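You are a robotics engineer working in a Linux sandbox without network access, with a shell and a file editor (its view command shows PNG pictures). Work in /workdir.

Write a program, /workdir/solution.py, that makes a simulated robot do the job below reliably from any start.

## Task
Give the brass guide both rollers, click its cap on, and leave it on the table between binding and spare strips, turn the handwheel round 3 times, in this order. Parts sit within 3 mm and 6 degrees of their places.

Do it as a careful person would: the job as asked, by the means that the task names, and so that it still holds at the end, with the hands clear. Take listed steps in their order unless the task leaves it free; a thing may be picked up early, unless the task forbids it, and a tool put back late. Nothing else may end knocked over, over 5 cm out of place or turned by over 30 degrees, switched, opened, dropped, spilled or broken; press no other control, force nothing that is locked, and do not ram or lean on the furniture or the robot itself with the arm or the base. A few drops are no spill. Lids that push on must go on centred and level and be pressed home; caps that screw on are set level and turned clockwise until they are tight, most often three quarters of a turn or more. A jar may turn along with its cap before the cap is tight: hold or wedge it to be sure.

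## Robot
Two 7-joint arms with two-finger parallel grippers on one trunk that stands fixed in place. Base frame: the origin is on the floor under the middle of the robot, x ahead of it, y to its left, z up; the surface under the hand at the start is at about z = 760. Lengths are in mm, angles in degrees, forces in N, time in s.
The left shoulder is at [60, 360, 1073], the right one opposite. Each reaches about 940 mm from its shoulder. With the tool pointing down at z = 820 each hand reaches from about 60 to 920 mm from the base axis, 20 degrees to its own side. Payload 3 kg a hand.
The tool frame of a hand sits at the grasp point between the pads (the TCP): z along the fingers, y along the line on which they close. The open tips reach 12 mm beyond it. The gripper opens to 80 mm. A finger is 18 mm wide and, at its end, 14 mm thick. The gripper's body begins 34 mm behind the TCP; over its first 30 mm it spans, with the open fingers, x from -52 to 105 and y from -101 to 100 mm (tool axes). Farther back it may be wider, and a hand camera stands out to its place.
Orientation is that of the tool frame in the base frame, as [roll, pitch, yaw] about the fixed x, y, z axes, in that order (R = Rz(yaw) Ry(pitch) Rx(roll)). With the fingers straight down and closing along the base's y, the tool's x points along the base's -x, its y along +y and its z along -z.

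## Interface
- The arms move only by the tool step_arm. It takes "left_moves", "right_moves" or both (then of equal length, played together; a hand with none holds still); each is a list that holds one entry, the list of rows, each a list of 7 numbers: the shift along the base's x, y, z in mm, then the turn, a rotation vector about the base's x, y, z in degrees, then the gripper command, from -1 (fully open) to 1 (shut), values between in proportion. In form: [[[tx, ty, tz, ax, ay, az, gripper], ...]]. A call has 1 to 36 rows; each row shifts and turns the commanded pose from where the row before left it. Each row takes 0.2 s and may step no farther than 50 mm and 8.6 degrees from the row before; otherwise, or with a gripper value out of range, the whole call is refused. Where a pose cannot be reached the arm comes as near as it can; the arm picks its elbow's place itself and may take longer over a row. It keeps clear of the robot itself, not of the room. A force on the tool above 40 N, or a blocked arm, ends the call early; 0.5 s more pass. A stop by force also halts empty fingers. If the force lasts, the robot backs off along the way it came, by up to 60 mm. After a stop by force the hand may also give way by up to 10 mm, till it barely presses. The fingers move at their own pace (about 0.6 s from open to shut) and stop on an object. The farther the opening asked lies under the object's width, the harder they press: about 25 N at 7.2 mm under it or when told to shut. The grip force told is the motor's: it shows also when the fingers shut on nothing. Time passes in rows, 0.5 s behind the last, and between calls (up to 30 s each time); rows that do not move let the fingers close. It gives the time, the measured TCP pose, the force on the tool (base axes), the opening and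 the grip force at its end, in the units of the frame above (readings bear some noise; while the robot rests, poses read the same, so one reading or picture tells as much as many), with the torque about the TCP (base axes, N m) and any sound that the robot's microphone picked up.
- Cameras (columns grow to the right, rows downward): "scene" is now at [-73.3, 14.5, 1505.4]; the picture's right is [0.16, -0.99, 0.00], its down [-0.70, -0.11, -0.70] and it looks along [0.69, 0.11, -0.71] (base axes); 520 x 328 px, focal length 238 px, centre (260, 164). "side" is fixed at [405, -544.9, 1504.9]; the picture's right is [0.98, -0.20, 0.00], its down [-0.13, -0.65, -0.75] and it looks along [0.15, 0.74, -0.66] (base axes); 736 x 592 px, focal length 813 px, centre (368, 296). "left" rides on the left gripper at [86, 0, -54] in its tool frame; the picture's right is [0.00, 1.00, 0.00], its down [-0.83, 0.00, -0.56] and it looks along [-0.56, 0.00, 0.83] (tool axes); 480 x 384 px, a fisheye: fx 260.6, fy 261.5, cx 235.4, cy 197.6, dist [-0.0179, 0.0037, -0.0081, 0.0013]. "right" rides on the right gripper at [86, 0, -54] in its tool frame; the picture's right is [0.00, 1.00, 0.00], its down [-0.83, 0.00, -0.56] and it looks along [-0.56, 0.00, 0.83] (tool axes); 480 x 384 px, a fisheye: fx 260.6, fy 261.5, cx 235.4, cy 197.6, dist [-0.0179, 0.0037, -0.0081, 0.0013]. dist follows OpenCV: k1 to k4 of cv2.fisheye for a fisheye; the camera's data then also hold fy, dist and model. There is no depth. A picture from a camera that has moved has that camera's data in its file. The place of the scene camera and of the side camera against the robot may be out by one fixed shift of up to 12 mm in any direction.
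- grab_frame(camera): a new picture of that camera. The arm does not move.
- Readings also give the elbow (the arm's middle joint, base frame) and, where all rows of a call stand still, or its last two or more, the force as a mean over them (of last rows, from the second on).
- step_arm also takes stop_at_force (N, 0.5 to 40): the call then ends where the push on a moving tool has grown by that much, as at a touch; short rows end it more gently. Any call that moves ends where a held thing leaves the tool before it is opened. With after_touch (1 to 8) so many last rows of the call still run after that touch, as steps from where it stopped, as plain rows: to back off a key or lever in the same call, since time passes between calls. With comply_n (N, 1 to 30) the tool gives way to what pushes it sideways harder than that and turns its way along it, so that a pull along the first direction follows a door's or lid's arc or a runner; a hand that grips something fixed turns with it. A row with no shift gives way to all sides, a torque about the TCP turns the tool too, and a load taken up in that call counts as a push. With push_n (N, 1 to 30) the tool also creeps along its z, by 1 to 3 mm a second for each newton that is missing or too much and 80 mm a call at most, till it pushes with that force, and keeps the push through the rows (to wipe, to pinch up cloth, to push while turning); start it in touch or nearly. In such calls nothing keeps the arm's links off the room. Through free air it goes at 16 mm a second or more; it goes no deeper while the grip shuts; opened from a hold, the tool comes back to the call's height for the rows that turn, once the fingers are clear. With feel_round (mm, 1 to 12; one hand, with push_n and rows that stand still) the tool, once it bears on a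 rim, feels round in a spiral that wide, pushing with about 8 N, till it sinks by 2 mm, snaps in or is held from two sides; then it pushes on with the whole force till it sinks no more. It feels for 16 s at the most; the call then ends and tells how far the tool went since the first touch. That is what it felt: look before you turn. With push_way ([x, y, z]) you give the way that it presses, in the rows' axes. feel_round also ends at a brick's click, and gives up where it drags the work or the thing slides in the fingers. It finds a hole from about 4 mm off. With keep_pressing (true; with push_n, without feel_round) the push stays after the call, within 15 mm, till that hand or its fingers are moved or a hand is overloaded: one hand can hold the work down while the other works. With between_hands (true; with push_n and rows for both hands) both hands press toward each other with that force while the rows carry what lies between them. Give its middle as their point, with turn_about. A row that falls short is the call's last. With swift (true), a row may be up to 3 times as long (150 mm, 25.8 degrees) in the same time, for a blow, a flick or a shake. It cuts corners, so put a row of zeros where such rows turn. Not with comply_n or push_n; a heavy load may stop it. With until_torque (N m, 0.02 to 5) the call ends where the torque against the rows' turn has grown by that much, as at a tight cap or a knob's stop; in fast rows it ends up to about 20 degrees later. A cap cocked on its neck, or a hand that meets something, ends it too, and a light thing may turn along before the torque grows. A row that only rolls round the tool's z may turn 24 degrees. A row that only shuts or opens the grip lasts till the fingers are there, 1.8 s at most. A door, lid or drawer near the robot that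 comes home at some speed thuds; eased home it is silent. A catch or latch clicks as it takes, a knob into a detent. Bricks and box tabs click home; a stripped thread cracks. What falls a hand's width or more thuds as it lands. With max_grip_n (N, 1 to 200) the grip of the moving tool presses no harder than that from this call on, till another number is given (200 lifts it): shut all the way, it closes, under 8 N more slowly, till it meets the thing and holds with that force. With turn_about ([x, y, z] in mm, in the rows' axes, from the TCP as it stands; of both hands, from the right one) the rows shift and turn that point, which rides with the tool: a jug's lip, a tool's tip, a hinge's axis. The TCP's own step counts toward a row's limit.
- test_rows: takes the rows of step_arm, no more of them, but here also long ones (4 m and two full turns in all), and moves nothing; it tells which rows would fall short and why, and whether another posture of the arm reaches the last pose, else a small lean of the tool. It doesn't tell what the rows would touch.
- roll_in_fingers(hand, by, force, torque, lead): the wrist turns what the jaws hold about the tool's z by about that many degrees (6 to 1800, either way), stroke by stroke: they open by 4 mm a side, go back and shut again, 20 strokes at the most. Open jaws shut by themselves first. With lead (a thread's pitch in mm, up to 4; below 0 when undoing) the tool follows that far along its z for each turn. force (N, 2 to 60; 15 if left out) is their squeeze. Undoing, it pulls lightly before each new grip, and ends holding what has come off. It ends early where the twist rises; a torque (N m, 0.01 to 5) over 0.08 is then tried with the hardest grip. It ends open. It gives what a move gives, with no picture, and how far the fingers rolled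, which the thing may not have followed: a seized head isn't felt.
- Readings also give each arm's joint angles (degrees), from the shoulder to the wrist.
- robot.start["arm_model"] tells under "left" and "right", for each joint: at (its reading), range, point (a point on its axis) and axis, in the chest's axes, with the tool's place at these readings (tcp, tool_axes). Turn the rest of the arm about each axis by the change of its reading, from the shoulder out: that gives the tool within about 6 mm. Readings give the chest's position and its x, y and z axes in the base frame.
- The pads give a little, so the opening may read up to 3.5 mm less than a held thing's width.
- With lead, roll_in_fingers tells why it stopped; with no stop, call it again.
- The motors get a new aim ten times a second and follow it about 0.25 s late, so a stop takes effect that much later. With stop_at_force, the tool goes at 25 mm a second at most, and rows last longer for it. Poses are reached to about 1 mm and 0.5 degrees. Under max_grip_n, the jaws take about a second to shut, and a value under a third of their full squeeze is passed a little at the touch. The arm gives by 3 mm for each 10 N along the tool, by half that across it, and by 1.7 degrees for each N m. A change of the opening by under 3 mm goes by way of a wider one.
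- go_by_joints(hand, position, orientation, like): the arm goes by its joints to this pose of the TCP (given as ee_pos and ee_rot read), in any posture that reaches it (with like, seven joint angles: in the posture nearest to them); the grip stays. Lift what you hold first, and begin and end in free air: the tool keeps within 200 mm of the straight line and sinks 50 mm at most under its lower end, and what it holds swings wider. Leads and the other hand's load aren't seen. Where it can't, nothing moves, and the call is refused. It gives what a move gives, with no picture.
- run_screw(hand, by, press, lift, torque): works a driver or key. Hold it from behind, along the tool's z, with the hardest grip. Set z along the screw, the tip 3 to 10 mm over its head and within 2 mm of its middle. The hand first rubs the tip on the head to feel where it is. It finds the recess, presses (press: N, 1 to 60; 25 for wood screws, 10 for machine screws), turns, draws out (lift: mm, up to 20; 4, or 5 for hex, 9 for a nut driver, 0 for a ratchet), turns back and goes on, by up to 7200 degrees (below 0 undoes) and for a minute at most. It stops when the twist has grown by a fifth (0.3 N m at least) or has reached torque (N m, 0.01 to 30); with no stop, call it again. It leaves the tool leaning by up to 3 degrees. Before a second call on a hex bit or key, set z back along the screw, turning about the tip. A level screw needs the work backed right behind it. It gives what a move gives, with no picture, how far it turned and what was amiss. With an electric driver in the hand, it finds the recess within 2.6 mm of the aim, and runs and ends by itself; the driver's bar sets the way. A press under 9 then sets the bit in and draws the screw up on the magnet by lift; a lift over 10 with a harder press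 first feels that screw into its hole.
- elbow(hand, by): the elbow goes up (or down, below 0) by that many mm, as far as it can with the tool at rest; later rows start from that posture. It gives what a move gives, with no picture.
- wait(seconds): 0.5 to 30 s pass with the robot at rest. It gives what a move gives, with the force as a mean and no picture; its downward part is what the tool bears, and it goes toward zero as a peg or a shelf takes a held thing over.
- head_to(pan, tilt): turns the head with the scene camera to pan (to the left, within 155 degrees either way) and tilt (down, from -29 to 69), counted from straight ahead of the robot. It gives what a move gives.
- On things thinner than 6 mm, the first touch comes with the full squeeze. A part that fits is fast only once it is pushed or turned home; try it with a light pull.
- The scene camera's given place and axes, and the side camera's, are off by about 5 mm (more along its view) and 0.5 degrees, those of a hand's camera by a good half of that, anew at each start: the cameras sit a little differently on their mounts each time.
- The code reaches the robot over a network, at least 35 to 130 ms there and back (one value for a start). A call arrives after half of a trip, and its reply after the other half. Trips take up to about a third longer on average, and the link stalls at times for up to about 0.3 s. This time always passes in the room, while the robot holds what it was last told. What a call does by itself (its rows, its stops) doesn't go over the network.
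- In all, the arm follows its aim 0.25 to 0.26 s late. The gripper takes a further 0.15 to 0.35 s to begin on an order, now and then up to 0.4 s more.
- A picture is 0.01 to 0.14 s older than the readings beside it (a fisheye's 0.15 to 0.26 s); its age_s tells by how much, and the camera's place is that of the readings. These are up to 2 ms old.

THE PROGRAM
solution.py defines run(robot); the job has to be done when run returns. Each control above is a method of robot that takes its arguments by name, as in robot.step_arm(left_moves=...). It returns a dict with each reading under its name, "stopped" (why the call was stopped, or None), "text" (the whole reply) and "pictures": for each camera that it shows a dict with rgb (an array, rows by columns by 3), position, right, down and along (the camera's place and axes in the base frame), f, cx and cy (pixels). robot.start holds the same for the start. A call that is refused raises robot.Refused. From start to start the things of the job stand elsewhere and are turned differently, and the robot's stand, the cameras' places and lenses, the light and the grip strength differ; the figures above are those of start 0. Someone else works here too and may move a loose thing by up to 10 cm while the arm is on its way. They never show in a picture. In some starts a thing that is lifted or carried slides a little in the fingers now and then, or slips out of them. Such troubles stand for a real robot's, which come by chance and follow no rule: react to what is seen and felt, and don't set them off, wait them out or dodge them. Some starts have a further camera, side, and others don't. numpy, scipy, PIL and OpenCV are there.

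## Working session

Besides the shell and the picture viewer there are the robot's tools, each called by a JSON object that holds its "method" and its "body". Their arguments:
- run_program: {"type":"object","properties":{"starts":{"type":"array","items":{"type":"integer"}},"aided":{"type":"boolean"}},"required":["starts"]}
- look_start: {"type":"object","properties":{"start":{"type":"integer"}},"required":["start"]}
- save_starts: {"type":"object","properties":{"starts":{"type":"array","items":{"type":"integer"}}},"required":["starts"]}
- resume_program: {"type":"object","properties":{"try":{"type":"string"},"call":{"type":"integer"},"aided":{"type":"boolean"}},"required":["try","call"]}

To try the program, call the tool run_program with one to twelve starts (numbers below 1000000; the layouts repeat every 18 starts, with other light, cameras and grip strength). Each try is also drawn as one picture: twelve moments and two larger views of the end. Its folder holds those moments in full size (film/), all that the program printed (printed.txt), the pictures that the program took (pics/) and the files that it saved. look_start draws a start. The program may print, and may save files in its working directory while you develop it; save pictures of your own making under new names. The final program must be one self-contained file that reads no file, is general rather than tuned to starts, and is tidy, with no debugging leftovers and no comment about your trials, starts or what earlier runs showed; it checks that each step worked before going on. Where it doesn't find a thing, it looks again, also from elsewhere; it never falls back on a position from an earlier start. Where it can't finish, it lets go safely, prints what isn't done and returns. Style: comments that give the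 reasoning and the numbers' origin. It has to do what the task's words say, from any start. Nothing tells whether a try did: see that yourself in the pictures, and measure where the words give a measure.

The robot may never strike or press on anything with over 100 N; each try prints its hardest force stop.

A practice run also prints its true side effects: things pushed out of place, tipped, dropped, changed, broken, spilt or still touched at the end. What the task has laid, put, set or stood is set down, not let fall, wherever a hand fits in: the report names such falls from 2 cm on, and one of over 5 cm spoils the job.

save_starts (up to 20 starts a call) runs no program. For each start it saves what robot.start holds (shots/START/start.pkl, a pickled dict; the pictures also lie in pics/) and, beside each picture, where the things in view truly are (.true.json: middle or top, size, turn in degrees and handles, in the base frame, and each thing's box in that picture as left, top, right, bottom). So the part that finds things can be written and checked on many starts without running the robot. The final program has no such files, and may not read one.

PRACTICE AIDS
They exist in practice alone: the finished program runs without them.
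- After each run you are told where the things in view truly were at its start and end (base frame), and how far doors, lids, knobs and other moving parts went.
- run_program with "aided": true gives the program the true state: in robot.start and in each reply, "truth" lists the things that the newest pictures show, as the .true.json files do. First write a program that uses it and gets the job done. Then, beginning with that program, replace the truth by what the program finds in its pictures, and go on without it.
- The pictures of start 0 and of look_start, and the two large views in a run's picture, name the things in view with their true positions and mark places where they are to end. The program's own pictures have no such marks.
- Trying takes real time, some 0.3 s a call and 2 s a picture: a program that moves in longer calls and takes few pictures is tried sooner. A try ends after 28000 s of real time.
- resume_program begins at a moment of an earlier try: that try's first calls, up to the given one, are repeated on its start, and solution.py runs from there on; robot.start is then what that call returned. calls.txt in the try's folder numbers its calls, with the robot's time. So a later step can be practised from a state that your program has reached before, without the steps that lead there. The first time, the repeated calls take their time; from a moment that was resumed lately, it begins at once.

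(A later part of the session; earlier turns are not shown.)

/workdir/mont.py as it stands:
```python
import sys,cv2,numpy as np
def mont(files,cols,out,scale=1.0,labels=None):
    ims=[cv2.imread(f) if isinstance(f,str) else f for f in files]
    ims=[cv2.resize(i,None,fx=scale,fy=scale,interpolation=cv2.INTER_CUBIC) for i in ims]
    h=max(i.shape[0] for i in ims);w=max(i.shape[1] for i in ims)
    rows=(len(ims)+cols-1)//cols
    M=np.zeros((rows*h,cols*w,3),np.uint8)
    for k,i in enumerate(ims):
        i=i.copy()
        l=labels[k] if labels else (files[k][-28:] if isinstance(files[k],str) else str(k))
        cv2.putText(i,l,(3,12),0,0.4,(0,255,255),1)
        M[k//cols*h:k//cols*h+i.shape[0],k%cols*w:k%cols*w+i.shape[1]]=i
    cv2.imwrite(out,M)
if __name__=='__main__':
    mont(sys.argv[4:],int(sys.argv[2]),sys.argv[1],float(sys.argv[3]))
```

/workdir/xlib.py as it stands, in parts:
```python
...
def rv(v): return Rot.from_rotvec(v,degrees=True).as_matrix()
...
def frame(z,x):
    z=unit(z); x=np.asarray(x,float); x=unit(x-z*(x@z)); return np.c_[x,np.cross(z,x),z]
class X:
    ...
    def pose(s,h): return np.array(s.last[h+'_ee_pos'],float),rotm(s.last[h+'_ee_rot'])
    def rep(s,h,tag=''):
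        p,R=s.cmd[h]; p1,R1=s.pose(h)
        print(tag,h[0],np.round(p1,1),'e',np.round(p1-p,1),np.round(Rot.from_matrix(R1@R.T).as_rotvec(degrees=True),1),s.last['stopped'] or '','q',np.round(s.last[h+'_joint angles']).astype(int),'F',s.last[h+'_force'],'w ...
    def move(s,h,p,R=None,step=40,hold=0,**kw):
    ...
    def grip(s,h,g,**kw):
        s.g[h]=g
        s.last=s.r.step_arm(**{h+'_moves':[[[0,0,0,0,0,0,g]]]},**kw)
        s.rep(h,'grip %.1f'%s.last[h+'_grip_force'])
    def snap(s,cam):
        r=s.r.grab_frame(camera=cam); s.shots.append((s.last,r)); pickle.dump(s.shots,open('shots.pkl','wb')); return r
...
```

{"method": "run_program", "body": {"starts": [0], "aided": true}}

```text
start 0: the program ran to its end; ended at 70 s after 41 calls; force stops 0; side effects: none; picture: runs/004_start0/film.png
truly, at the start (base frame, mm): table between binding and spare strips top [856.0, 332.0, 760.0], turned -135.0 degrees; brass guide middle [643.0, 113.0, 777.0], turned -159.0 degrees; guide roller middle [549.0, 57.0, 765.0], turned -114.0 degrees; guide roller middle [497.0, 6.0, 765.0], turned -121.0 degrees; guide cap middle [618.0, -73.0, 768.0], turned -143.0 degrees; handwheel middle [698.0, -16.0, 962.0], turned to 0.0 degrees (shut 0.0, open 360.0); bobbin winder latch middle [752.0, 1.0, 1020.0], turned to -35.0 degrees (shut -35.0, open 10.0); speed dial middle [710.0, 53.0, 1037.0], turned to 0.0 degrees (shut -90.0, open 90.0); bobbin winder spindle middle [771.0, 28.0, 1014.0], turned to 0.0 degrees (shut 0.0, open 360.0); counter reset button middle [740.0, 75.0, 1025.0], slid to -0.0 (shut 0.0, open 3.0); red thread cone middle [760.0, -286.0, 890.0], turned -135.0 degrees; stitch length dial middle [713.0, 86.0, 928.0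], turned to -15.0 degrees (shut -105.0, open 105.0); needle lamp switch middle [836.0, 129.0, 1015.0], turned to -40.0 degrees (shut -40.0, open 40.0); oil can middle [551.0, -254.0, 853.0], turned -35.0 degrees; reverse lever middle [709.0, 87.0, 868.0], turned to -0.0 degrees (shut 0.0, open 25.0); empty bobbin middle [659.0, -122.0, 768.0], turned -135.0 degrees
truly, at the end (base frame, mm): table between binding and spare strips top [856.0, 332.0, 760.0], turned -135.0 degrees; brass guide middle [643.0, 113.0, 777.0], turned -159.0 degrees; guide roller middle [549.0, 57.0, 765.0], turned -114.0 degrees; guide roller middle [497.0, 6.0, 765.0], turned -121.0 degrees; guide cap middle [618.0, -73.0, 768.0], turned -143.0 degrees; handwheel middle [698.0, -16.0, 962.0], turned to 21.1 degrees (shut 0.0, open 360.0); speed dial middle [710.0, 53.0, 1037.0], turned to 0.0 degrees (shut -90.0, open 90.0); stitch length dial middle [713.0, 86.0, 928.0], turned to -15.0 degrees (shut -105.0, open 105.0); reverse lever middle [709.0, 87.0, 868.0], turned to -0.0 degrees (shut 0.0, open 25.0); bobbin winder latch middle [752.0, 1.0, 1020.0], turned to -35.0 degrees (shut -35.0, open 10.0); white tailor's chalk middle [600.0, 11.0, 763.0], turned -115.0 degrees; bobbin winder spindle middle [771.0, 28.0, 1014.0], turned to 0.0 degrees (shut 0.0, open 360.0); marker pen middle [430.0, -122.0, 769.0], turned 169.0 degrees; power switch middle [486.0, 58.0, 682.0], turned to 40.0 degrees (shut -40.0, open 40.0); needle lamp switch middle [836.0, 129.0, 1015.0], turned to -40.0 degrees (shut -40.0, open 40.0); white bobbin middle [684.0, -91.0, 768.0], turned -135.0 degrees
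truly, parts that move: handwheel turns from 0 (shut) to 360 (open) degrees: 0 at the start, -0.1 to 21.1 on the way, 21.1 at the end; bobbin winder latch turns from -35 (shut) to 10 (open) degrees: -35 at the start, -35 to -35 on the way, -35 at the end; speed dial turns from -90 (shut) to 90 (open) degrees: 0 at the start, 0 to 0 on the way, 0 at the end; bobbin winder spindle turns from 0 (shut) to 360 (open) degrees: 0 at the start, 0 to 0 on the way, 0 at the end; counter reset button slides from 0 (shut) to 3 (open) mm: -0 at the start, -0 to -0 on the way, -0 at the end; stitch length dial turns from -105 (shut) to 105 (open) degrees: -15 at the start, -15 to -15 on the way, -15 at the end; needle lamp switch turns from -40 (shut) to 40 (open) degrees: -40 at the start, -40 to -40 on the way, -40 at the end; reverse lever turns from 0 (shut) to 25 (open) degrees: -0 at the start, -0 to -0 on the way, -0 at the end
-0. ]  q [ 34  41  16  88 -84  76 -34] F [0.4, 0.0, 0.7] w 79.9 53.8
 l [676.3 -37.8 961.6] e [-18.6 -17.7  -0.4] [ 0.2  0.3 -0.1] stopped in row 4 (left hand): the force on the tool changed by as much as was asked; the commanded pose now lies on the row's line, as far along as the tool got q [ 33  41  16  88 -84  76 -34] F [1.0, -0.3, -0.5] w 79.9 55.1
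grip 13.4 l [676.5 -37.9 961.7] e [ 0.2 -0.1  0.1] [-0.  -0.1  0. ]  q [ 33  41  16  88 -84  76 -34] F [4.7, -3.0, 1.9] w 79.5 56.1
 l [676.5 -37.9 961.7] e [ 0.2 -0.1  0.1] [-0.  -0.1  0. ]  q [ 33  41  16  88 -84  76 -34] F [4.8, -2.7, 1.6] w 79.5 57.7
t: 57.7
left_ee_pos: [676.5, -37.9, 961.7]
left_ee_rot: [139.7, -58.5, 80.8]
left_force: [4.8, -2.7, 1.6]
left_mean force: [4.11, -2.92, 1.41]
left_wrist_torque: [0.0, -0.02, -0.04]
left_width: 79.5
left_grip_force: 13.5
left_joint angles: [33.2, 41.0, 16.0, 88.2, -84.4, 75.6, -33.5]
left_elbow: [270.5, 196.6, 1258.2]
right_ee_pos: [329.5, -401.4, 1198.4]
right_ee_rot: [-180.0, 0.0, 180.0]
right_force: [0.4, -0.8, 0.0]
right_mean force: [-0.13, -0.29, 0.17]
right_wrist_torque: [-0.03, 0.02, 0.0]
right_width: 79.9
right_grip_force: 0.1
right_joint angles: [3.4, -53.2, -7.7, 143.6, -6.1, 89.4, -1.1]
right_elbow: [-141.7, -382.7, 1329.7]
chest position: [0.3, -0.0, 1073.0]
chest axes: [[1.0, 0.0, -0.0001], [0.0, 1.0, 0.0001], [0.0001, -0.0001, 1.0]]
head pan, tilt: [9.1, 45.4]
 l [675.7 -38.  961.2] e [-0.6 -0.2 -0.4] [2.4 2.1 0.2] stopped in row 5 (left hand): the held thing left the tool; the commanded pose is now the measured one q [ 34  38  13  96 -96  70  -1] F [0.1, 0.6, 0.2] w 62.4 59.3
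[-0.02, 0.02, 0.01] [21.0]
 l [675.9 -38.5 961.8] e [ 0.2 -0.5  0.6] [-0.2  0.1 -0.2]  q [  37   38   10  100 -110   75   39] F [0.7, 0.1, 0.0] w 0.5 61.2
[-0.03, 0.01, 0.03] [21.1]
 l [675.4 -37.9 960.4] e [-0.3  0.1 -0.8] [ 0.2  0.1 -0.2]  q [  40   43    8   98 -116   87   70] F [-0.3, 0.5, -0.2] w 0.5 63.0
[0.01, -0.03, 0.02] [21.1]
 l [674.7 -38.4 960.6] e [-1.  -0.4 -0.6] [ 0.1  0.3 -0.1]  q [  43   51    8   90 -117  100   98] F [-0.2, 1.4, 0.2] w 0.5 64.7
[-0.01, 0.0, 0.0] [21.1]
grip 0.0 l [674.7 -38.4 960.6] e [-1.  -0.4 -0.6] [ 0.1  0.3 -0.1]  q [  43   51    8   90 -117  100   98] F [0.9, 0.7, 0.7] w 79.7 66.6
 l [664.7 -50.5 960.3] e [-0.5 -0.7 -1.7] [ 0.1  0.3 -0. ]  q [  44   52    8   90 -116  101   97] F [0.3, -0.1, 0.1] w 79.7 67.6
 l [515.2  81.5 997.6] e [ 2.   0.5 -2.4] [ 0.2  0.4 -0.1]  q [ 38   6  11 139 -98  70  26] F [0.3, 0.3, -0.6] w 79.7 70.3
```

```bash
cd /workdir; R=$(ls -d runs/* | tail -1); cut -c1-230 $R/printed.txt | grep -v '^right_\|^chest' | head -52;  python3 mont.py v/a.png 3 1 $(ls $R/pics/*left.png | sed 1d) 
```

```text
 r [ 329.3 -401.1 1198. ] e [-0.7 -1.1 -2. ] [ 0.2 -0.2  0. ]  q [  4 -53  -8 144  -6  89  -1] F [-0.2, -0.5, -1.1] w 79.9 2.6
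 l [476.  115.4 999.1] e [-1.8 -1.  -0.9] [ 0.2 -0.2 -0. ]  q [ 17  -6  13 137   1  49 -16] F [-0.5, -0.6, -0.1] w 79.9 4.5
 l [556.4  48.7 815.6] e [-0.2 -3.   0.5] [ 0.1 -0.1 -0. ]  q [ 21  30  10 119 -10  32  -6] F [-0.8, 0.7, -0.3] w 79.9 6.4
dither l [556.5  50.9 815.5] e [-0.1 -0.8  0.4] [ 0.1 -0.2  0.1]  q [ 21  30  10 119 -10  32  -6] F [-0.6, 0.0, -0.4] w 79.9 10.0
 l [556.9  48.3 813.3] e [ 0.5 -0.1  0.4] [ 0.1 -0.1  0.1]  q [ 21  30  10 119 -10  32  -6] F [0.0, 0.2, 0.0] w 79.9 10.7
dither l [555.9  48.2 812.7] e [-0.5 -0.2 -0.2] [ 0.1 -0.2  0.1]  q [ 21  30  10 119 -10  32  -6] F [0.8, -0.4, 0.2] w 79.9 14.3
 l [566.   58.9 805. ] e [-0.  -1.4  0.6] [ 0.  -0.1  0. ]  q [ 20  32  10 118 -10  31  -7] F [0.0, -0.1, -0.1] w 79.9 15.0
dither l [565.6  60.2 804.5] e [-0.4 -0.1  0.1] [ 0.1 -0.2  0.1]  q [ 20  32  10 118 -11  31  -7] F [0.4, -0.1, 0.6] w 79.9 18.6
 l [546.2  47.2 811.3] e [ 0.7 -0.5  1. ] [ 0.1 -0.3  0.1]  q [ 22  30  10 121 -11  30  -5] F [0.5, 0.2, 0.1] w 79.9 19.3
dither l [545.1  48.5 810.7] e [-0.4  0.8  0.4] [ 0.1 -0.2  0.1]  q [ 22  30  10 121 -11  30  -5] F [0.2, -0.1, -0.6] w 79.9 22.9
 l [536.4  50.5 800. ] e [-0.6 -0.5 -0. ] [ 0.1 -0.2  0.1]  q [ 22  30  10 122 -11  28  -4] F [-0.6, -0.1, -0.6] w 79.9 23.6
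dither l [537.3  51.2 800. ] e [ 0.3  0.2 -0. ] [ 0.1 -0.2  0.1]  q [ 22  30  10 122 -11  28  -4] F [0.0, 0.5, 0.2] w 79.9 27.1
 l [549.3  49.9 807.3] e [-0.4  1.5 -0.2] [ 0.1 -0.1  0.1]  q [ 21  30  10 120 -11  30  -5] F [0.9, -0.4, 0.6] w 79.9 27.9
dither l [549.5  48.3 807.9] e [-0.2 -0.1  0.4] [ 0.1 -0.2  0.1]  q [ 22  30  10 120 -11  30  -5] F [0.1, -0.7, 0.0] w 79.9 31.4
 l [559.1  62.4 810.6] e [0.2 1.3 1.6] [ 0.1 -0.2  0.1]  q [ 20  30  10 120 -10  31  -7] F [0.0, -0.7, -0.2] w 79.9 32.3
dither l [559.9  60.5 809.6] e [ 1.  -0.6  0.6] [ 0.1 -0.2  0.1]  q [ 20  30  10 120 -11  31  -7] F [-0.8, -0.8, 0.3] w 79.9 35.9
 l [566.2  46.  813.5] e [-0.3 -1.4  0.7] [ 0.1 -0.1  0.1]  q [ 21  32  10 117 -10  33  -6] F [0.6, -0.3, 0.6] w 79.9 36.6
dither l [566.7  47.6 813. ] e [0.2 0.2 0.2] [ 0.1 -0.2  0.1]  q [ 21  32  10 117 -10  32  -6] F [0.7, -0.3, 0.0] w 79.9 40.2
 l [477.8 116.  999. ] e [ 0.  -0.4 -1. ] [ 0.  -0.3  0.1]  q [ 16  -6  14 137   2  49 -16] F [0.0, 0.2, 0.2] w 79.9 41.9
 l [498.9  68.  999.5] e [-0.1  1.1 -0.5] [-0.  -0.  -0.2]  q [  19    2   15  128    0   51 -101] F [-0.1, 0.6, -0.4] w 79.9 44.9
 l [535.8  32.9 999.8] e [ 1.4  1.4 -0.2] [-0.1 -0.1  0.2]  q [ 33  14  19 125 -83  73 -12] F [-0.5, 0.1, -0.5] w 79.9 47.2
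 l [634.4 -52.1 967. ] e [ 1.   1.3 -3. ] [ 0.2 -0.1 -0.1]  q [  38   35   14  104 -106   78   34] F [0.1, 0.5, -0.9] w 79.9 49.6
 l [672.6 -43.3 960.2] e [ 0.3 -0.6 -1.8] [ 0.2 -0.1 -0.1]  q [  36   39   12   99 -108   75   33] F [-0.6, -0.8, -0.1] w 79.9 51.2
 l [672.3 -41.7 961.7] e [ 0.   1.  -0.3] [ 0.2  0.3 -0. ]  q [ 34  41  16  88 -84  76 -34] F [0.4, 0.0, 0.7] w 79.9 53.8
 l [676.3 -37.8 961.6] e [-18.6 -17.7  -0.4] [ 0.2  0.3 -0.1] stopped in row 4 (left hand): the force on the tool changed by as much as was asked; the commanded pose now lies on the row's line, as far along as the tool got q [ 33 
grip 13.4 l [676.5 -37.9 961.7] e [ 0.2 -0.1  0.1] [-0.  -0.1  0. ]  q [ 33  41  16  88 -84  76 -34] F [4.7, -3.0, 1.9] w 79.5 56.1
 l [676.5 -37.9 961.7] e [ 0.2 -0.1  0.1] [-0.  -0.1  0. ]  q [ 33  41  16  88 -84  76 -34] F [4.8, -2.7, 1.6] w 79.5 57.7
t: 57.7
left_ee_pos: [676.5, -37.9, 961.7]
left_ee_rot: [139.7, -58.5, 80.8]
left_force: [4.8, -2.7, 1.6]
left_mean force: [4.11, -2.92, 1.41]
left_wrist_torque: [0.0, -0.02, -0.04]
left_width: 79.5
left_grip_force: 13.5
left_joint angles: [33.2, 41.0, 16.0, 88.2, -84.4, 75.6, -33.5]
left_elbow: [270.5, 196.6, 1258.2]
head pan, tilt: [9.1, 45.4]
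 l [675.7 -38.  961.2] e [-0.6 -0.2 -0.4] [2.4 2.1 0.2] stopped in row 5 (left hand): the held thing left the tool; the commanded pose is now the measured one q [ 34  38  13  96 -96  70  -1] F [0.1, 0.6, 0.2] w 62.4 59.3
[-0.02, 0.02, 0.01] [21.0]
 l [675.9 -38.5 961.8] e [ 0.2 -0.5  0.6] [-0.2  0.1 -0.2]  q [  37   38   10  100 -110   75   39] F [0.7, 0.1, 0.0] w 0.5 61.2
[-0.03, 0.01, 0.03] [21.1]
 l [675.4 -37.9 960.4] e [-0.3  0.1 -0.8] [ 0.2  0.1 -0.2]  q [  40   43    8   98 -116   87   70] F [-0.3, 0.5, -0.2] w 0.5 63.0
[0.01, -0.03, 0.02] [21.1]
 l [674.7 -38.4 960.6] e [-1.  -0.4 -0.6] [ 0.1  0.3 -0.1]  q [  43   51    8   90 -117  100   98] F [-0.2, 1.4, 0.2] w 0.5 64.7
[-0.01, 0.0, 0.0] [21.1]
grip 0.0 l [674.7 -38.4 960.6] e [-1.  -0.4 -0.6] [ 0.1  0.3 -0.1]  q [  43   51    8   90 -117  100   98] F [0.9, 0.7, 0.7] w 79.7 66.6
 l [664.7 -50.5 960.3] e [-0.5 -0.7 -1.7] [ 0.1  0.3 -0. ]  q [  44   52    8   90 -116  101   97] F [0.3, -0.1, 0.1] w 79.7 67.6
 l [515.2  81.5 997.6] e [ 2.   0.5 -2.4] [ 0.2  0.4 -0.1]  q [ 38   6  11 139 -98  70  26] F [0.3, 0.3, -0.6] w 79.7 70.3
```

View /workdir/v/a.png

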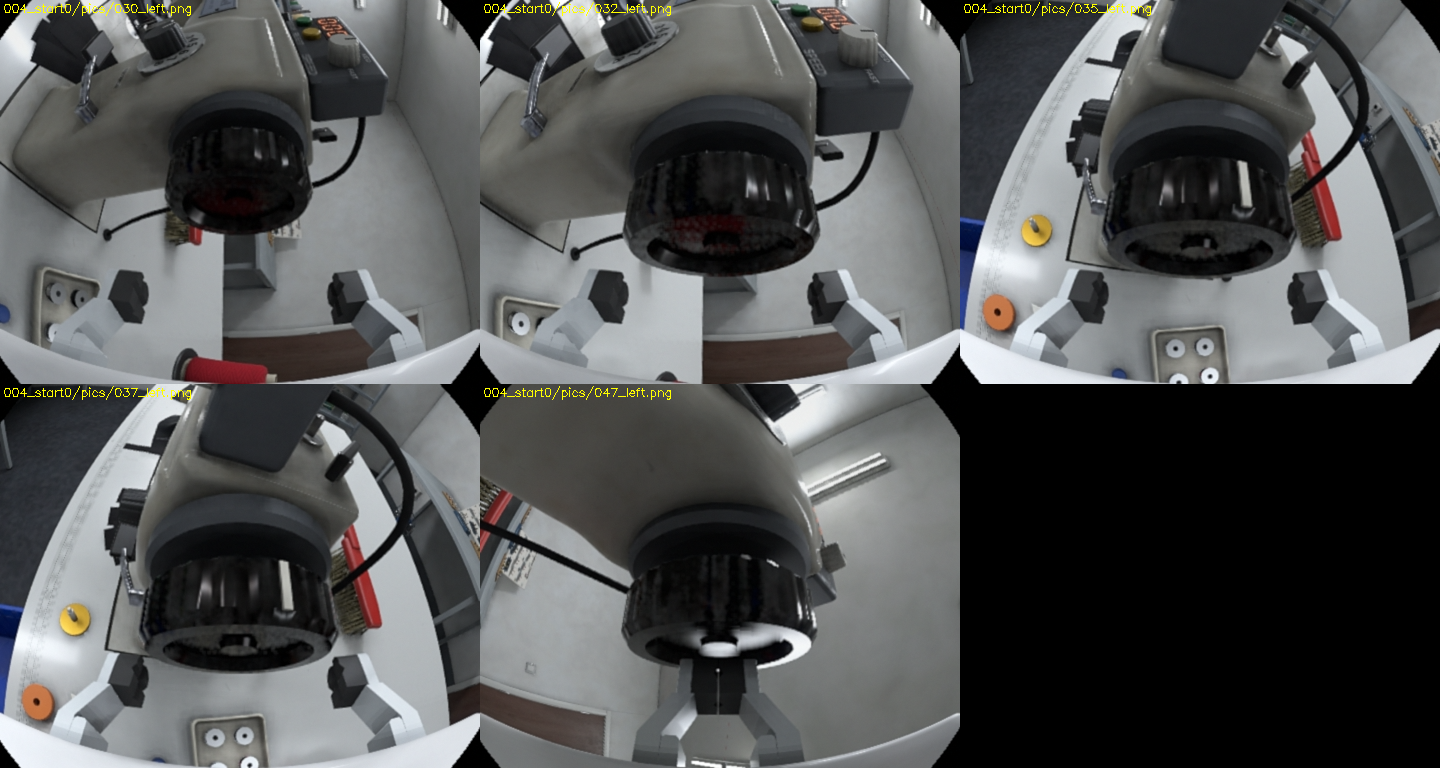

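```bash
cd /workdir; cat > e4.py <<'E'
def run(robot):
    x=X(robot)
    O=np.array([696.6,-17.7,0.])
    def P(u,w,z): return O+u*U+w*W+z*Z
    h='left'
    x.move('right',[330,-400,1200])
    D=frame(-Z,-W)
    x.move(h,P(-60,-250,1000),D)
    a=np.radians(25); R0=frame(U*np.cos(a)-Z*np.sin(a),U)
    def Rw(phi): return rv(-U*phi)@R0
    def Pw(phi,d,u=-5): return P(u,0,962)+rv(-U*phi)@Z*d
    def ang(): return [t['now'] for t in x.last['truth'] if t['name']=='handwheel']
    def arc(p0,p1,d,**kw):
        n=int(np.ceil(abs(p1-p0)/6)); ph=np.linspace(p0,p1,n+1)
        rows=[[*map(float,Pw(b,d)-Pw(a,d)),*map(float,-U*(b-a)),x.g[h]] for a,b in zip(ph,ph[1:])]
        x.last=robot.step_arm(left_moves=[rows],**kw); x.cmd[h]=(Pw(p1,d),Rw(p1)); x.rep(h,'arc'); print(x.last['left_wrist_torque'],ang())
        if x.last['stopped']: x.cmd[h]=x.pose(h)
    x.move(h,P(-80,-200,1000),rv(Z*-90)@D)
    x.move(h,P(-80,-150,1000),Rw(20))
    for d,f in ((28,15),(32,15),(25,15),(28,25)):
        x.move(h,Pw(20,55),Rw(20),hold=3); x.snap(h)
        x.move(h,Pw(20,d),Rw(20),hold=2,step=4,stop_at_force=5); print(ang())
        x.grip(h,1,max_grip_n=f); print(ang()); x.snap(h)
        arc(20,80,d); arc(80,140,d); x.snap(h)
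        x.grip(h,-1)
        x.move(h,Pw(140,55),step=10); print(ang())
        arc(140,20,55)
    x.move(h,P(-80,-150,1000),Rw(20))
    def lean(psi,l):
        hh=np.array([np.cos(np.radians(psi)),np.sin(np.radians(psi)),0]); l=np.radians(l); return frame(-Z*np.cos(l)+hh*np.sin(l),hh+Z*.01)
    x.move(h,P(100,-250,900),lean(-45,30))
    for l in (0,30,50,65):
        x.move(h,P(280,-160,830) if l>0 else P(280,-185,830),lean(-45,l) if l>0 else lean(-45,10))
        if l>0: x.move(h,P(280,-100 if l>30 else -150,830))
        p=x.cmd[h][0]; x.move(h,[p[0],p[1],795]); x.move(h,[p[0],p[1],755],step=2,stop_at_force=4)
        x.move(h,p)
E
cat xlib.py e4.py > solution.py
```

```text
(no output)
```

{"method": "run_program", "body": {"starts": [0], "aided": true}}

```text
start 0: the program ran to its end; ended at 119 s after 69 calls; force stops 0; side effects: none; picture: runs/005_start0/film.png
truly, at the start (base frame, mm): table between binding and spare strips top [856.0, 332.0, 760.0], turned -135.0 degrees; brass guide middle [643.0, 113.0, 777.0], turned -159.0 degrees; guide roller middle [549.0, 57.0, 765.0], turned -114.0 degrees; guide roller middle [497.0, 6.0, 765.0], turned -121.0 degrees; guide cap middle [618.0, -73.0, 768.0], turned -143.0 degrees; handwheel middle [698.0, -16.0, 962.0], turned to 0.0 degrees (shut 0.0, open 360.0); bobbin winder latch middle [752.0, 1.0, 1020.0], turned to -35.0 degrees (shut -35.0, open 10.0); speed dial middle [710.0, 53.0, 1037.0], turned to 0.0 degrees (shut -90.0, open 90.0); bobbin winder spindle middle [771.0, 28.0, 1014.0], turned to 0.0 degrees (shut 0.0, open 360.0); counter reset button middle [740.0, 75.0, 1025.0], slid to -0.0 (shut 0.0, open 3.0); red thread cone middle [760.0, -286.0, 890.0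], turned -135.0 degrees; stitch length dial middle [713.0, 86.0, 928.0], turned to -15.0 degrees (shut -105.0, open 105.0); needle lamp switch middle [836.0, 129.0, 1015.0], turned to -40.0 degrees (shut -40.0, open 40.0); oil can middle [551.0, -254.0, 853.0], turned -35.0 degrees; reverse lever middle [709.0, 87.0, 868.0], turned to -0.0 degrees (shut 0.0, open 25.0); empty bobbin middle [659.0, -122.0, 768.0], turned -135.0 degrees
truly, at the end (base frame, mm): table between binding and spare strips top [856.0, 332.0, 760.0], turned -135.0 degrees; brass guide middle [643.0, 113.0, 777.0], turned -159.0 degrees; guide roller middle [549.0, 57.0, 765.0], turned -114.0 degrees; guide roller middle [497.0, 6.0, 765.0], turned -121.0 degrees; guide cap middle [618.0, -73.0, 768.0], turned -143.0 degrees; handwheel middle [698.0, -16.0, 962.0], turned to 465.8 degrees (shut 0.0, open 360.0); stitch length dial middle [713.0, 86.0, 928.0], turned to -15.0 degrees (shut -105.0, open 105.0); reverse lever middle [709.0, 87.0, 868.0], turned to -0.0 degrees (shut 0.0, open 25.0); stitch button middle [758.0, 93.0, 1025.0], slid to -0.0 (shut 0.0, open 3.0); counter reset button middle [740.0, 75.0, 1025.0], slid to -0.0 (shut 0.0, open 3.0); speed dial middle [710.0, 53.0, 1037.0], turned to 0.0 degrees (shut -90.0, open 90.0); bobbin winder spindle middle [771.0, 28.0, 1014.0], turned to 0.0 degrees (shut 0.0, open 360.0); bobbin winder latch middle [752.0, 1.0, 1020.0], turned to -35.0 degrees (shut -35.0, open 10.0); binding strip middle [822.0, 149.0, 763.0]; binding strip middle [825.0, 133.0, 763.0]; binding strip middle [840.0, 170.0, 762.0]
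truly, parts that move: handwheel turns from 0 (shut) to 360 (open) degrees: 0 at the start, 0 to 465.8 on the way, 465.8 at the end; bobbin winder latch turns from -35 (shut) to 10 (open) degrees: -35 at the start, -35 to -35 on the way, -35 at the end; speed dial turns from -90 (shut) to 90 (open) degrees: 0 at the start, 0 to 0 on the way, 0 at the end; bobbin winder spindle turns from 0 (shut) to 360 (open) degrees: 0 at the start, 0 to 0 on the way, 0 at the end; counter reset button slides from 0 (shut) to 3 (open) mm: -0 at the start, -0 to -0 on the way, -0 at the end; stitch length dial turns from -105 (shut) to 105 (open) degrees: -15 at the start, -15 to -15 on the way, -15 at the end; needle lamp switch turns from -40 (shut) to 40 (open) degrees: -40 at the start, -40 to -40 on the way, -40 at the end; reverse lever turns from 0 (shut) to 25 (open) degrees: -0 at the start, -0 to -0 on the way, -0 at the end
 l [642.  258.6 840.8] e [-121.8  -52.5   45.8] [ -9.8 -10.3   0.1]  q [  -6   42    9   93 -159  -30  -62] F [-0.4, -0.1, 0.5] w 79.9 88.5
 l [641.6 256.2 802.8] e [-122.2  -54.9   47.8] [ -9.8 -10.2   0.2]  q [  -2   45    2   94 -146  -27  -74] F [0.4, -0.7, 0.4] w 79.9 93.1
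 l [643.5 254.  876.7] e [-120.3  -57.1   46.7] [ -9.8 -10.3   0.2]  q [  -6   38   11   92 -163  -33  -57] F [-0.6, -0.7, -0.1] w 79.9 94.1
 l [660.  239.1 876.9] e [-121.5  -54.3   46.9] [-9.7 -9.9  0. ]  q [ -38   46   40  104 -145  -15  -91] F [0.2, 0.7, -0.3] w 79.9 95.4
 l [667.2 231.7 876.6] e [-121.3  -54.7   46.6] [ -9.8 -10.    0.1]  q [ -35   46   39  102 -144  -15  -90] F [-0.6, -0.2, -0.3] w 79.9 96.2
 l [666.  231.8 842.6] e [-122.5  -54.6   47.6] [ -9.8 -10.    0. ]  q [ -37   51   40  102 -146  -12  -93] F [0.4, 0.2, 0.6] w 79.9 97.1
 l [665.8 231.6 802. ] e [-122.7  -54.8   47. ] [ -9.8 -10.    0. ]  q [ -39   58   41  103 -136   -8 -109] F [0.0, -0.2, -0.8] w 79.9 101.6
 l [664.8 231.8 877.5] e [-123.7  -54.6   47.5] [-10.  -10.    0.2]  q [ -35   45   36  106 -130  -15 -104] F [-0.6, -0.3, -0.6] w 79.9 102.6
 l [659.1 238.2 878.5] e [-122.4  -55.2   48.5] [ -9.6 -10.1   0.3]  q [ -65   79   66  112 -150   -1 -118] F [-0.1, -0.4, 1.3] w 79.9 103.7
 l [702.6 199.1 878.8] e [-121.3  -51.9   48.8] [-9.9 -9.9  0.2]  q [ -56   80   65  103 -142   -1 -124] F [-0.2, 0.8, 0.7] w 79.9 104.7
 l [700.3 196.2 843.5] e [-123.6  -54.8   48.5] [-10.  -10.1   0.3]  q [ -56   87   64  101 -147    0 -125] F [0.3, -0.1, 0.5] w 79.9 105.4
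 l [701.3 195.7 802.4] e [-122.6  -55.3   47.4] [ -9.9 -10.    0.3]  q [ -55   92   63   97 -150    0 -126] F [0.1, 0.4, 0.0] w 79.9 110.0
 l [700.7 195.7 875.5] e [-123.2  -55.3   45.5] [-9.8 -9.9  0.3]  q [ -56   81   65  103 -144    0 -123] F [0.6, -0.1, 0.4] w 79.9 110.9
 l [664.6 233.2 878.4] e [-116.9  -60.2   48.4] [-8.6 -8.5  0.3]  q [ -70   99   71  108 -165   -3 -121] F [-0.3, 0.6, -1.3] w 79.9 112.0
 l [705.6 191.  880.7] e [-118.3  -60.    50.7] [-8.1 -8.4  0.2]  q [ -59   99   74   99 -163   -2 -120] F [0.1, -0.9, -0.5] w 79.9 113.6
 l [705.5 189.9 880.3] e [-118.4  -61.1   85.3] [-8.2 -7.9  0.1]  q [ -59   99   73   99 -162   -2 -120] F [0.4, 0.3, 0.1] w 79.9 115.1
 l [709.6 192.6 865. ] e [-114.3  -58.4  110. ] [-7.5 -7.2 -0.3]  q [ -58   99   72   97 -162   -4 -120] F [-0.5, 0.5, -0.7] w 79.9 117.7
 l [708.3 192.3 939. ] e [-115.6  -58.7  109. ] [-7.5 -7.1 -0.6]  q [ -59   89   74  103 -150   -2 -123] F [-0.3, 0.1, -0.6] w 79.9 118.6
```

```bash
cd /workdir; R=$(ls -d runs/* | tail -1); sed 's/(left hand).*got/STOP/; s/q \[[^]]*\]//' $R/printed.txt | cut -c1-170 | tail -n +5 | tr '\n' '~' | sed 's/~\[/ [/g' | tr '~' '\n';  python3 mont.py v/a.png 3 .8 $(ls $R/pics/*left.png | sed -n '2,4p;11,13p') 
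```

```text
 l [ 680.8   -5.2 1012. ] e [ 1.   2.7 -1.7] [-0.1  0.1 -0.1]   F [0.0, 0.2, 0.0] w 79.9 11.8
 l [685.1 -13.3 988.6] e [-1.2  1.2  0.3] [-0.1  0.1 -0.1]   F [-0.3, -0.4, 0.3] w 79.9 14.2 [0.0]
grip 13.0 l [685.8 -13.8 990.8] e [-0.5  0.7  2.5] [-0.2 -0.2 -0.1]   F [3.6, -2.2, 3.2] w 71.0 15.5 [2.4]
arc l [672.    1.1 968.1] e [-1.6  2.8  1.2] [0.  0.1 0.1]   F [-3.0, 3.6, 3.0] w 70.2 18.1 [0.08, 0.01, -0.02] [61.9]
arc l [678.6  -5.1 936.8] e [-1.7  3.4 -3.8] [0.1 0.4 0.2]   F [-4.2, 5.0, -0.4] w 67.3 21.2 [0.02, 0.04, 0.14] [118.7]
grip 0.0 l [678.2  -6.  937.3] e [-2.1  2.5 -3.3] [0.1 0.4 0.3]   F [0.7, 0.8, 0.3] w 79.9 22.8
 l [666.8   5.4 920.3] e [-1.3  1.6  0.4] [ 0.1  0.  -0.2]   F [-0.1, 0.4, 0.1] w 79.9 24.0 [118.4]
arc l [ 678.8   -6.2 1013.7] e [-1.   1.7  0. ] [0.  0.2 0. ]   F [-0.1, -0.7, -0.1] w 79.9 28.5 [-0.03, 0.0, -0.04] [118.4]
 l [ 678.8   -6.2 1013.8] e [-1.   1.7  0.1] [-0.1 -0.1 -0.1]   F [0.7, 1.1, -0.3] w 79.9 29.9
 l [684.4 -11.9 992.8] e [-0.9  1.6  0.7] [-0.1 -0.1 -0.1]   F [-1.0, 0.1, 0.1] w 79.9 32.1 [118.4]
grip 15.0 l [685.3 -12.5 993.9] e [-0.   1.   1.8] [-0.3 -0.4 -0.1]   F [4.3, -2.9, 1.4] w 67.6 33.6 [119.9]
arc l [668.7   4.8 967.9] e [-2.1  3.8  0.3] [-0.3 -0.1  0.2]   F [-9.6, 6.8, 5.8] w 63.9 36.2 [-0.23, 0.09, 0.11] [176.2]
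arc l [676.1  -2.  932. ] e [-2.4  4.7 -5.5] [ 0.2  0.5 -0.1]   F [-3.2, 7.5, -2.3] w 59.5 38.8 [-0.15, 0.17, -0.09] [229.8]
grip 0.0 l [675.   -1.8 930.5] e [-3.5  4.9 -7. ] [ 0.1  0.5 -0.2]   F [0.1, 0.0, -0.1] w 80.1 41.0
 l [667.4   5.3 920.2] e [-0.7  1.5  0.3] [ 0.2 -0.  -0.2]   F [1.2, -0.1, -0.4] w 80.1 42.1 [231.4]
arc l [ 678.1   -6.  1012.6] e [-1.7  1.9 -1.1] [-0.2  0.2 -0.2]   F [0.3, -0.5, 0.1] w 80.1 46.7 [-0.01, -0.03, 0.0] [231.4]
 l [ 678.1   -5.9 1012.7] e [-1.7  2.  -1. ] [-0.3 -0.  -0.2]   F [0.3, 0.6, 0.5] w 80.1 48.0
 l [685.2 -13.7 984.3] e [-1.8  1.5 -1.2] [-0.3 -0.  -0.2]   F [0.1, -1.1, -0.1] w 80.1 50.7 [231.0]
grip 15.0 l [686.4 -14.7 986.5] e [-0.6  0.5  1. ] [-0.2 -0.4 -0.2]   F [5.3, -4.5, 5.5] w 74.3 51.8 [233.5]
arc l [674.1  -1.4 966.9] e [-1.6  2.4  0.6] [-0.1  0.3  0.1]   F [-3.1, 3.2, 0.5] w 72.7 54.4 [-0.08, 0.07, 0.05] [291.1]
arc l [680.5  -7.2 939.9] e [-1.2  2.7 -2.9] [-0.1  0.5 -0.1]   F [-0.9, 2.6, 0.2] w 72.0 57.0 [-0.01, 0.15, -0.14] [349.4]
grip 0.2 l [680.7  -8.1 942. ] e [-1.   1.8 -0.8] [-0.1  0.  -0.2]   F [-0.7, 0.0, 0.5] w 79.9 58.2
 l [668.1   6.7 920.7] e [0.  2.9 0.8] [-0.   0.  -0.2]   F [0.1, -0.7, 0.7] w 79.9 59.5 [349.5]
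arc l [ 678.9   -7.5 1014.2] e [-0.9  0.4  0.5] [ 0.2  0.3 -0. ]   F [-0.3, 1.4, 0.1] w 79.9 64.1 [0.03, 0.0, -0.03] [349.5]
 l [ 678.8   -7.7 1014.4] e [-1.   0.2  0.7] [ 0.   0.1 -0.1]   F [0.1, -0.6, 0.6] w 79.9 65.4
 l [685.  -13.4 987.9] e [-1.3  1.1 -0.4] [ 0.   0.1 -0.2]   F [-0.7, -0.4, 0.2] w 79.9 67.8 [349.5]
grip 24.5 l [685.8 -13.8 989.7] e [-0.5  0.7  1.4] [-0.4 -0.1 -0.4]   F [3.5, -2.1, 1.2] w 71.6 69.5 [350.7]
arc l [6.720e+02 8.000e-01 9.674e+02] e [-1.6  2.5  0.5] [-0.3  0.7 -0. ]   F [-1.7, 2.3, 2.5] w 70.2 72.1 [-0.27, 0.32, 0.08] [408.1]
arc l [678.9  -5.4 937.5] e [-1.4  3.1 -3.1] [-0.1  0.7 -0.5]   F [-3.5, 3.8, 0.1] w 68.6 74.6 [-0.27, 0.18, -0.28] [465.8]
grip 0.1 l [678.9  -5.4 937.6] e [-1.4  3.1 -3. ] [-0.1  0.7 -0.5]   F [-1.3, 0.1, 0.0] w 79.9 76.3
 l [667.1   5.3 921.4] e [-1.   1.5  1.5] [-0.1  0.2 -0. ]   F [1.1, 0.4, 0.6] w 79.9 77.4 [465.8]
arc l [ 677.1   -6.  1013.2] e [-2.7  1.9 -0.5] [ 0.1  0.2 -0.2]   F [0.2, -0.9, 0.0] w 79.9 82.0 [0.01, 0.02, -0.01] [465.8]
 l [532.8  32.5 999.4] e [-1.2  0.7 -0.6] [ 0.  -0.  -0.4]   F [1.1, 1.0, 0.2] w 79.9 83.4
 l [589.8 233.5 900.2] e [-0.7  3.7  0.2] [-0.1 -0.1 -0. ]   F [1.0, 0.8, 0.1] w 79.9 86.7
 l [643.6 259.6 875.5] e [-120.2  -51.5   45.5] [ -9.8 -10.2   0.2]   F [-0.4, 0.7, -0.6] w 79.9 87.8
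 l [642.  258.6 840.8] e [-121.8  -52.5   45.8] [ -9.8 -10.3   0.1]   F [-0.4, -0.1, 0.5] w 79.9 88.5
 l [641.6 256.2 802.8] e [-122.2  -54.9   47.8] [ -9.8 -10.2   0.2]   F [0.4, -0.7, 0.4] w 79.9 93.1
 l [643.5 254.  876.7] e [-120.3  -57.1   46.7] [ -9.8 -10.3   0.2]   F [-0.6, -0.7, -0.1] w 79.9 94.1
 l [660.  239.1 876.9] e [-121.5  -54.3   46.9] [-9.7 -9.9  0. ]   F [0.2, 0.7, -0.3] w 79.9 95.4
 l [667.2 231.7 876.6] e [-121.3  -54.7   46.6] [ -9.8 -10.    0.1]   F [-0.6, -0.2, -0.3] w 79.9 96.2
 l [666.  231.8 842.6] e [-122.5  -54.6   47.6] [ -9.8 -10.    0. ]   F [0.4, 0.2, 0.6] w 79.9 97.1
 l [665.8 231.6 802. ] e [-122.7  -54.8   47. ] [ -9.8 -10.    0. ]   F [0.0, -0.2, -0.8] w 79.9 101.6
 l [664.8 231.8 877.5] e [-123.7  -54.6   47.5] [-10.  -10.    0.2]   F [-0.6, -0.3, -0.6] w 79.9 102.6
 l [659.1 238.2 878.5] e [-122.4  -55.2   48.5] [ -9.6 -10.1   0.3]   F [-0.1, -0.4, 1.3] w 79.9 103.7
 l [702.6 199.1 878.8] e [-121.3  -51.9   48.8] [-9.9 -9.9  0.2]   F [-0.2, 0.8, 0.7] w 79.9 104.7
 l [700.3 196.2 843.5] e [-123.6  -54.8   48.5] [-10.  -10.1   0.3]   F [0.3, -0.1, 0.5] w 79.9 105.4
 l [701.3 195.7 802.4] e [-122.6  -55.3   47.4] [ -9.9 -10.    0.3]   F [0.1, 0.4, 0.0] w 79.9 110.0
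 l [700.7 195.7 875.5] e [-123.2  -55.3   45.5] [-9.8 -9.9  0.3]   F [0.6, -0.1, 0.4] w 79.9 110.9
 l [664.6 233.2 878.4] e [-116.9  -60.2   48.4] [-8.6 -8.5  0.3]   F [-0.3, 0.6, -1.3] w 79.9 112.0
 l [705.6 191.  880.7] e [-118.3  -60.    50.7] [-8.1 -8.4  0.2]   F [0.1, -0.9, -0.5] w 79.9 113.6
 l [705.5 189.9 880.3] e [-118.4  -61.1   85.3] [-8.2 -7.9  0.1]   F [0.4, 0.3, 0.1] w 79.9 115.1
 l [709.6 192.6 865. ] e [-114.3  -58.4  110. ] [-7.5 -7.2 -0.3]   F [-0.5, 0.5, -0.7] w 79.9 117.7
 l [708.3 192.3 939. ] e [-115.6  -58.7  109. ] [-7.5 -7.1 -0.6]   F [-0.3, 0.1, -0.6] w 79.9 118.6
```

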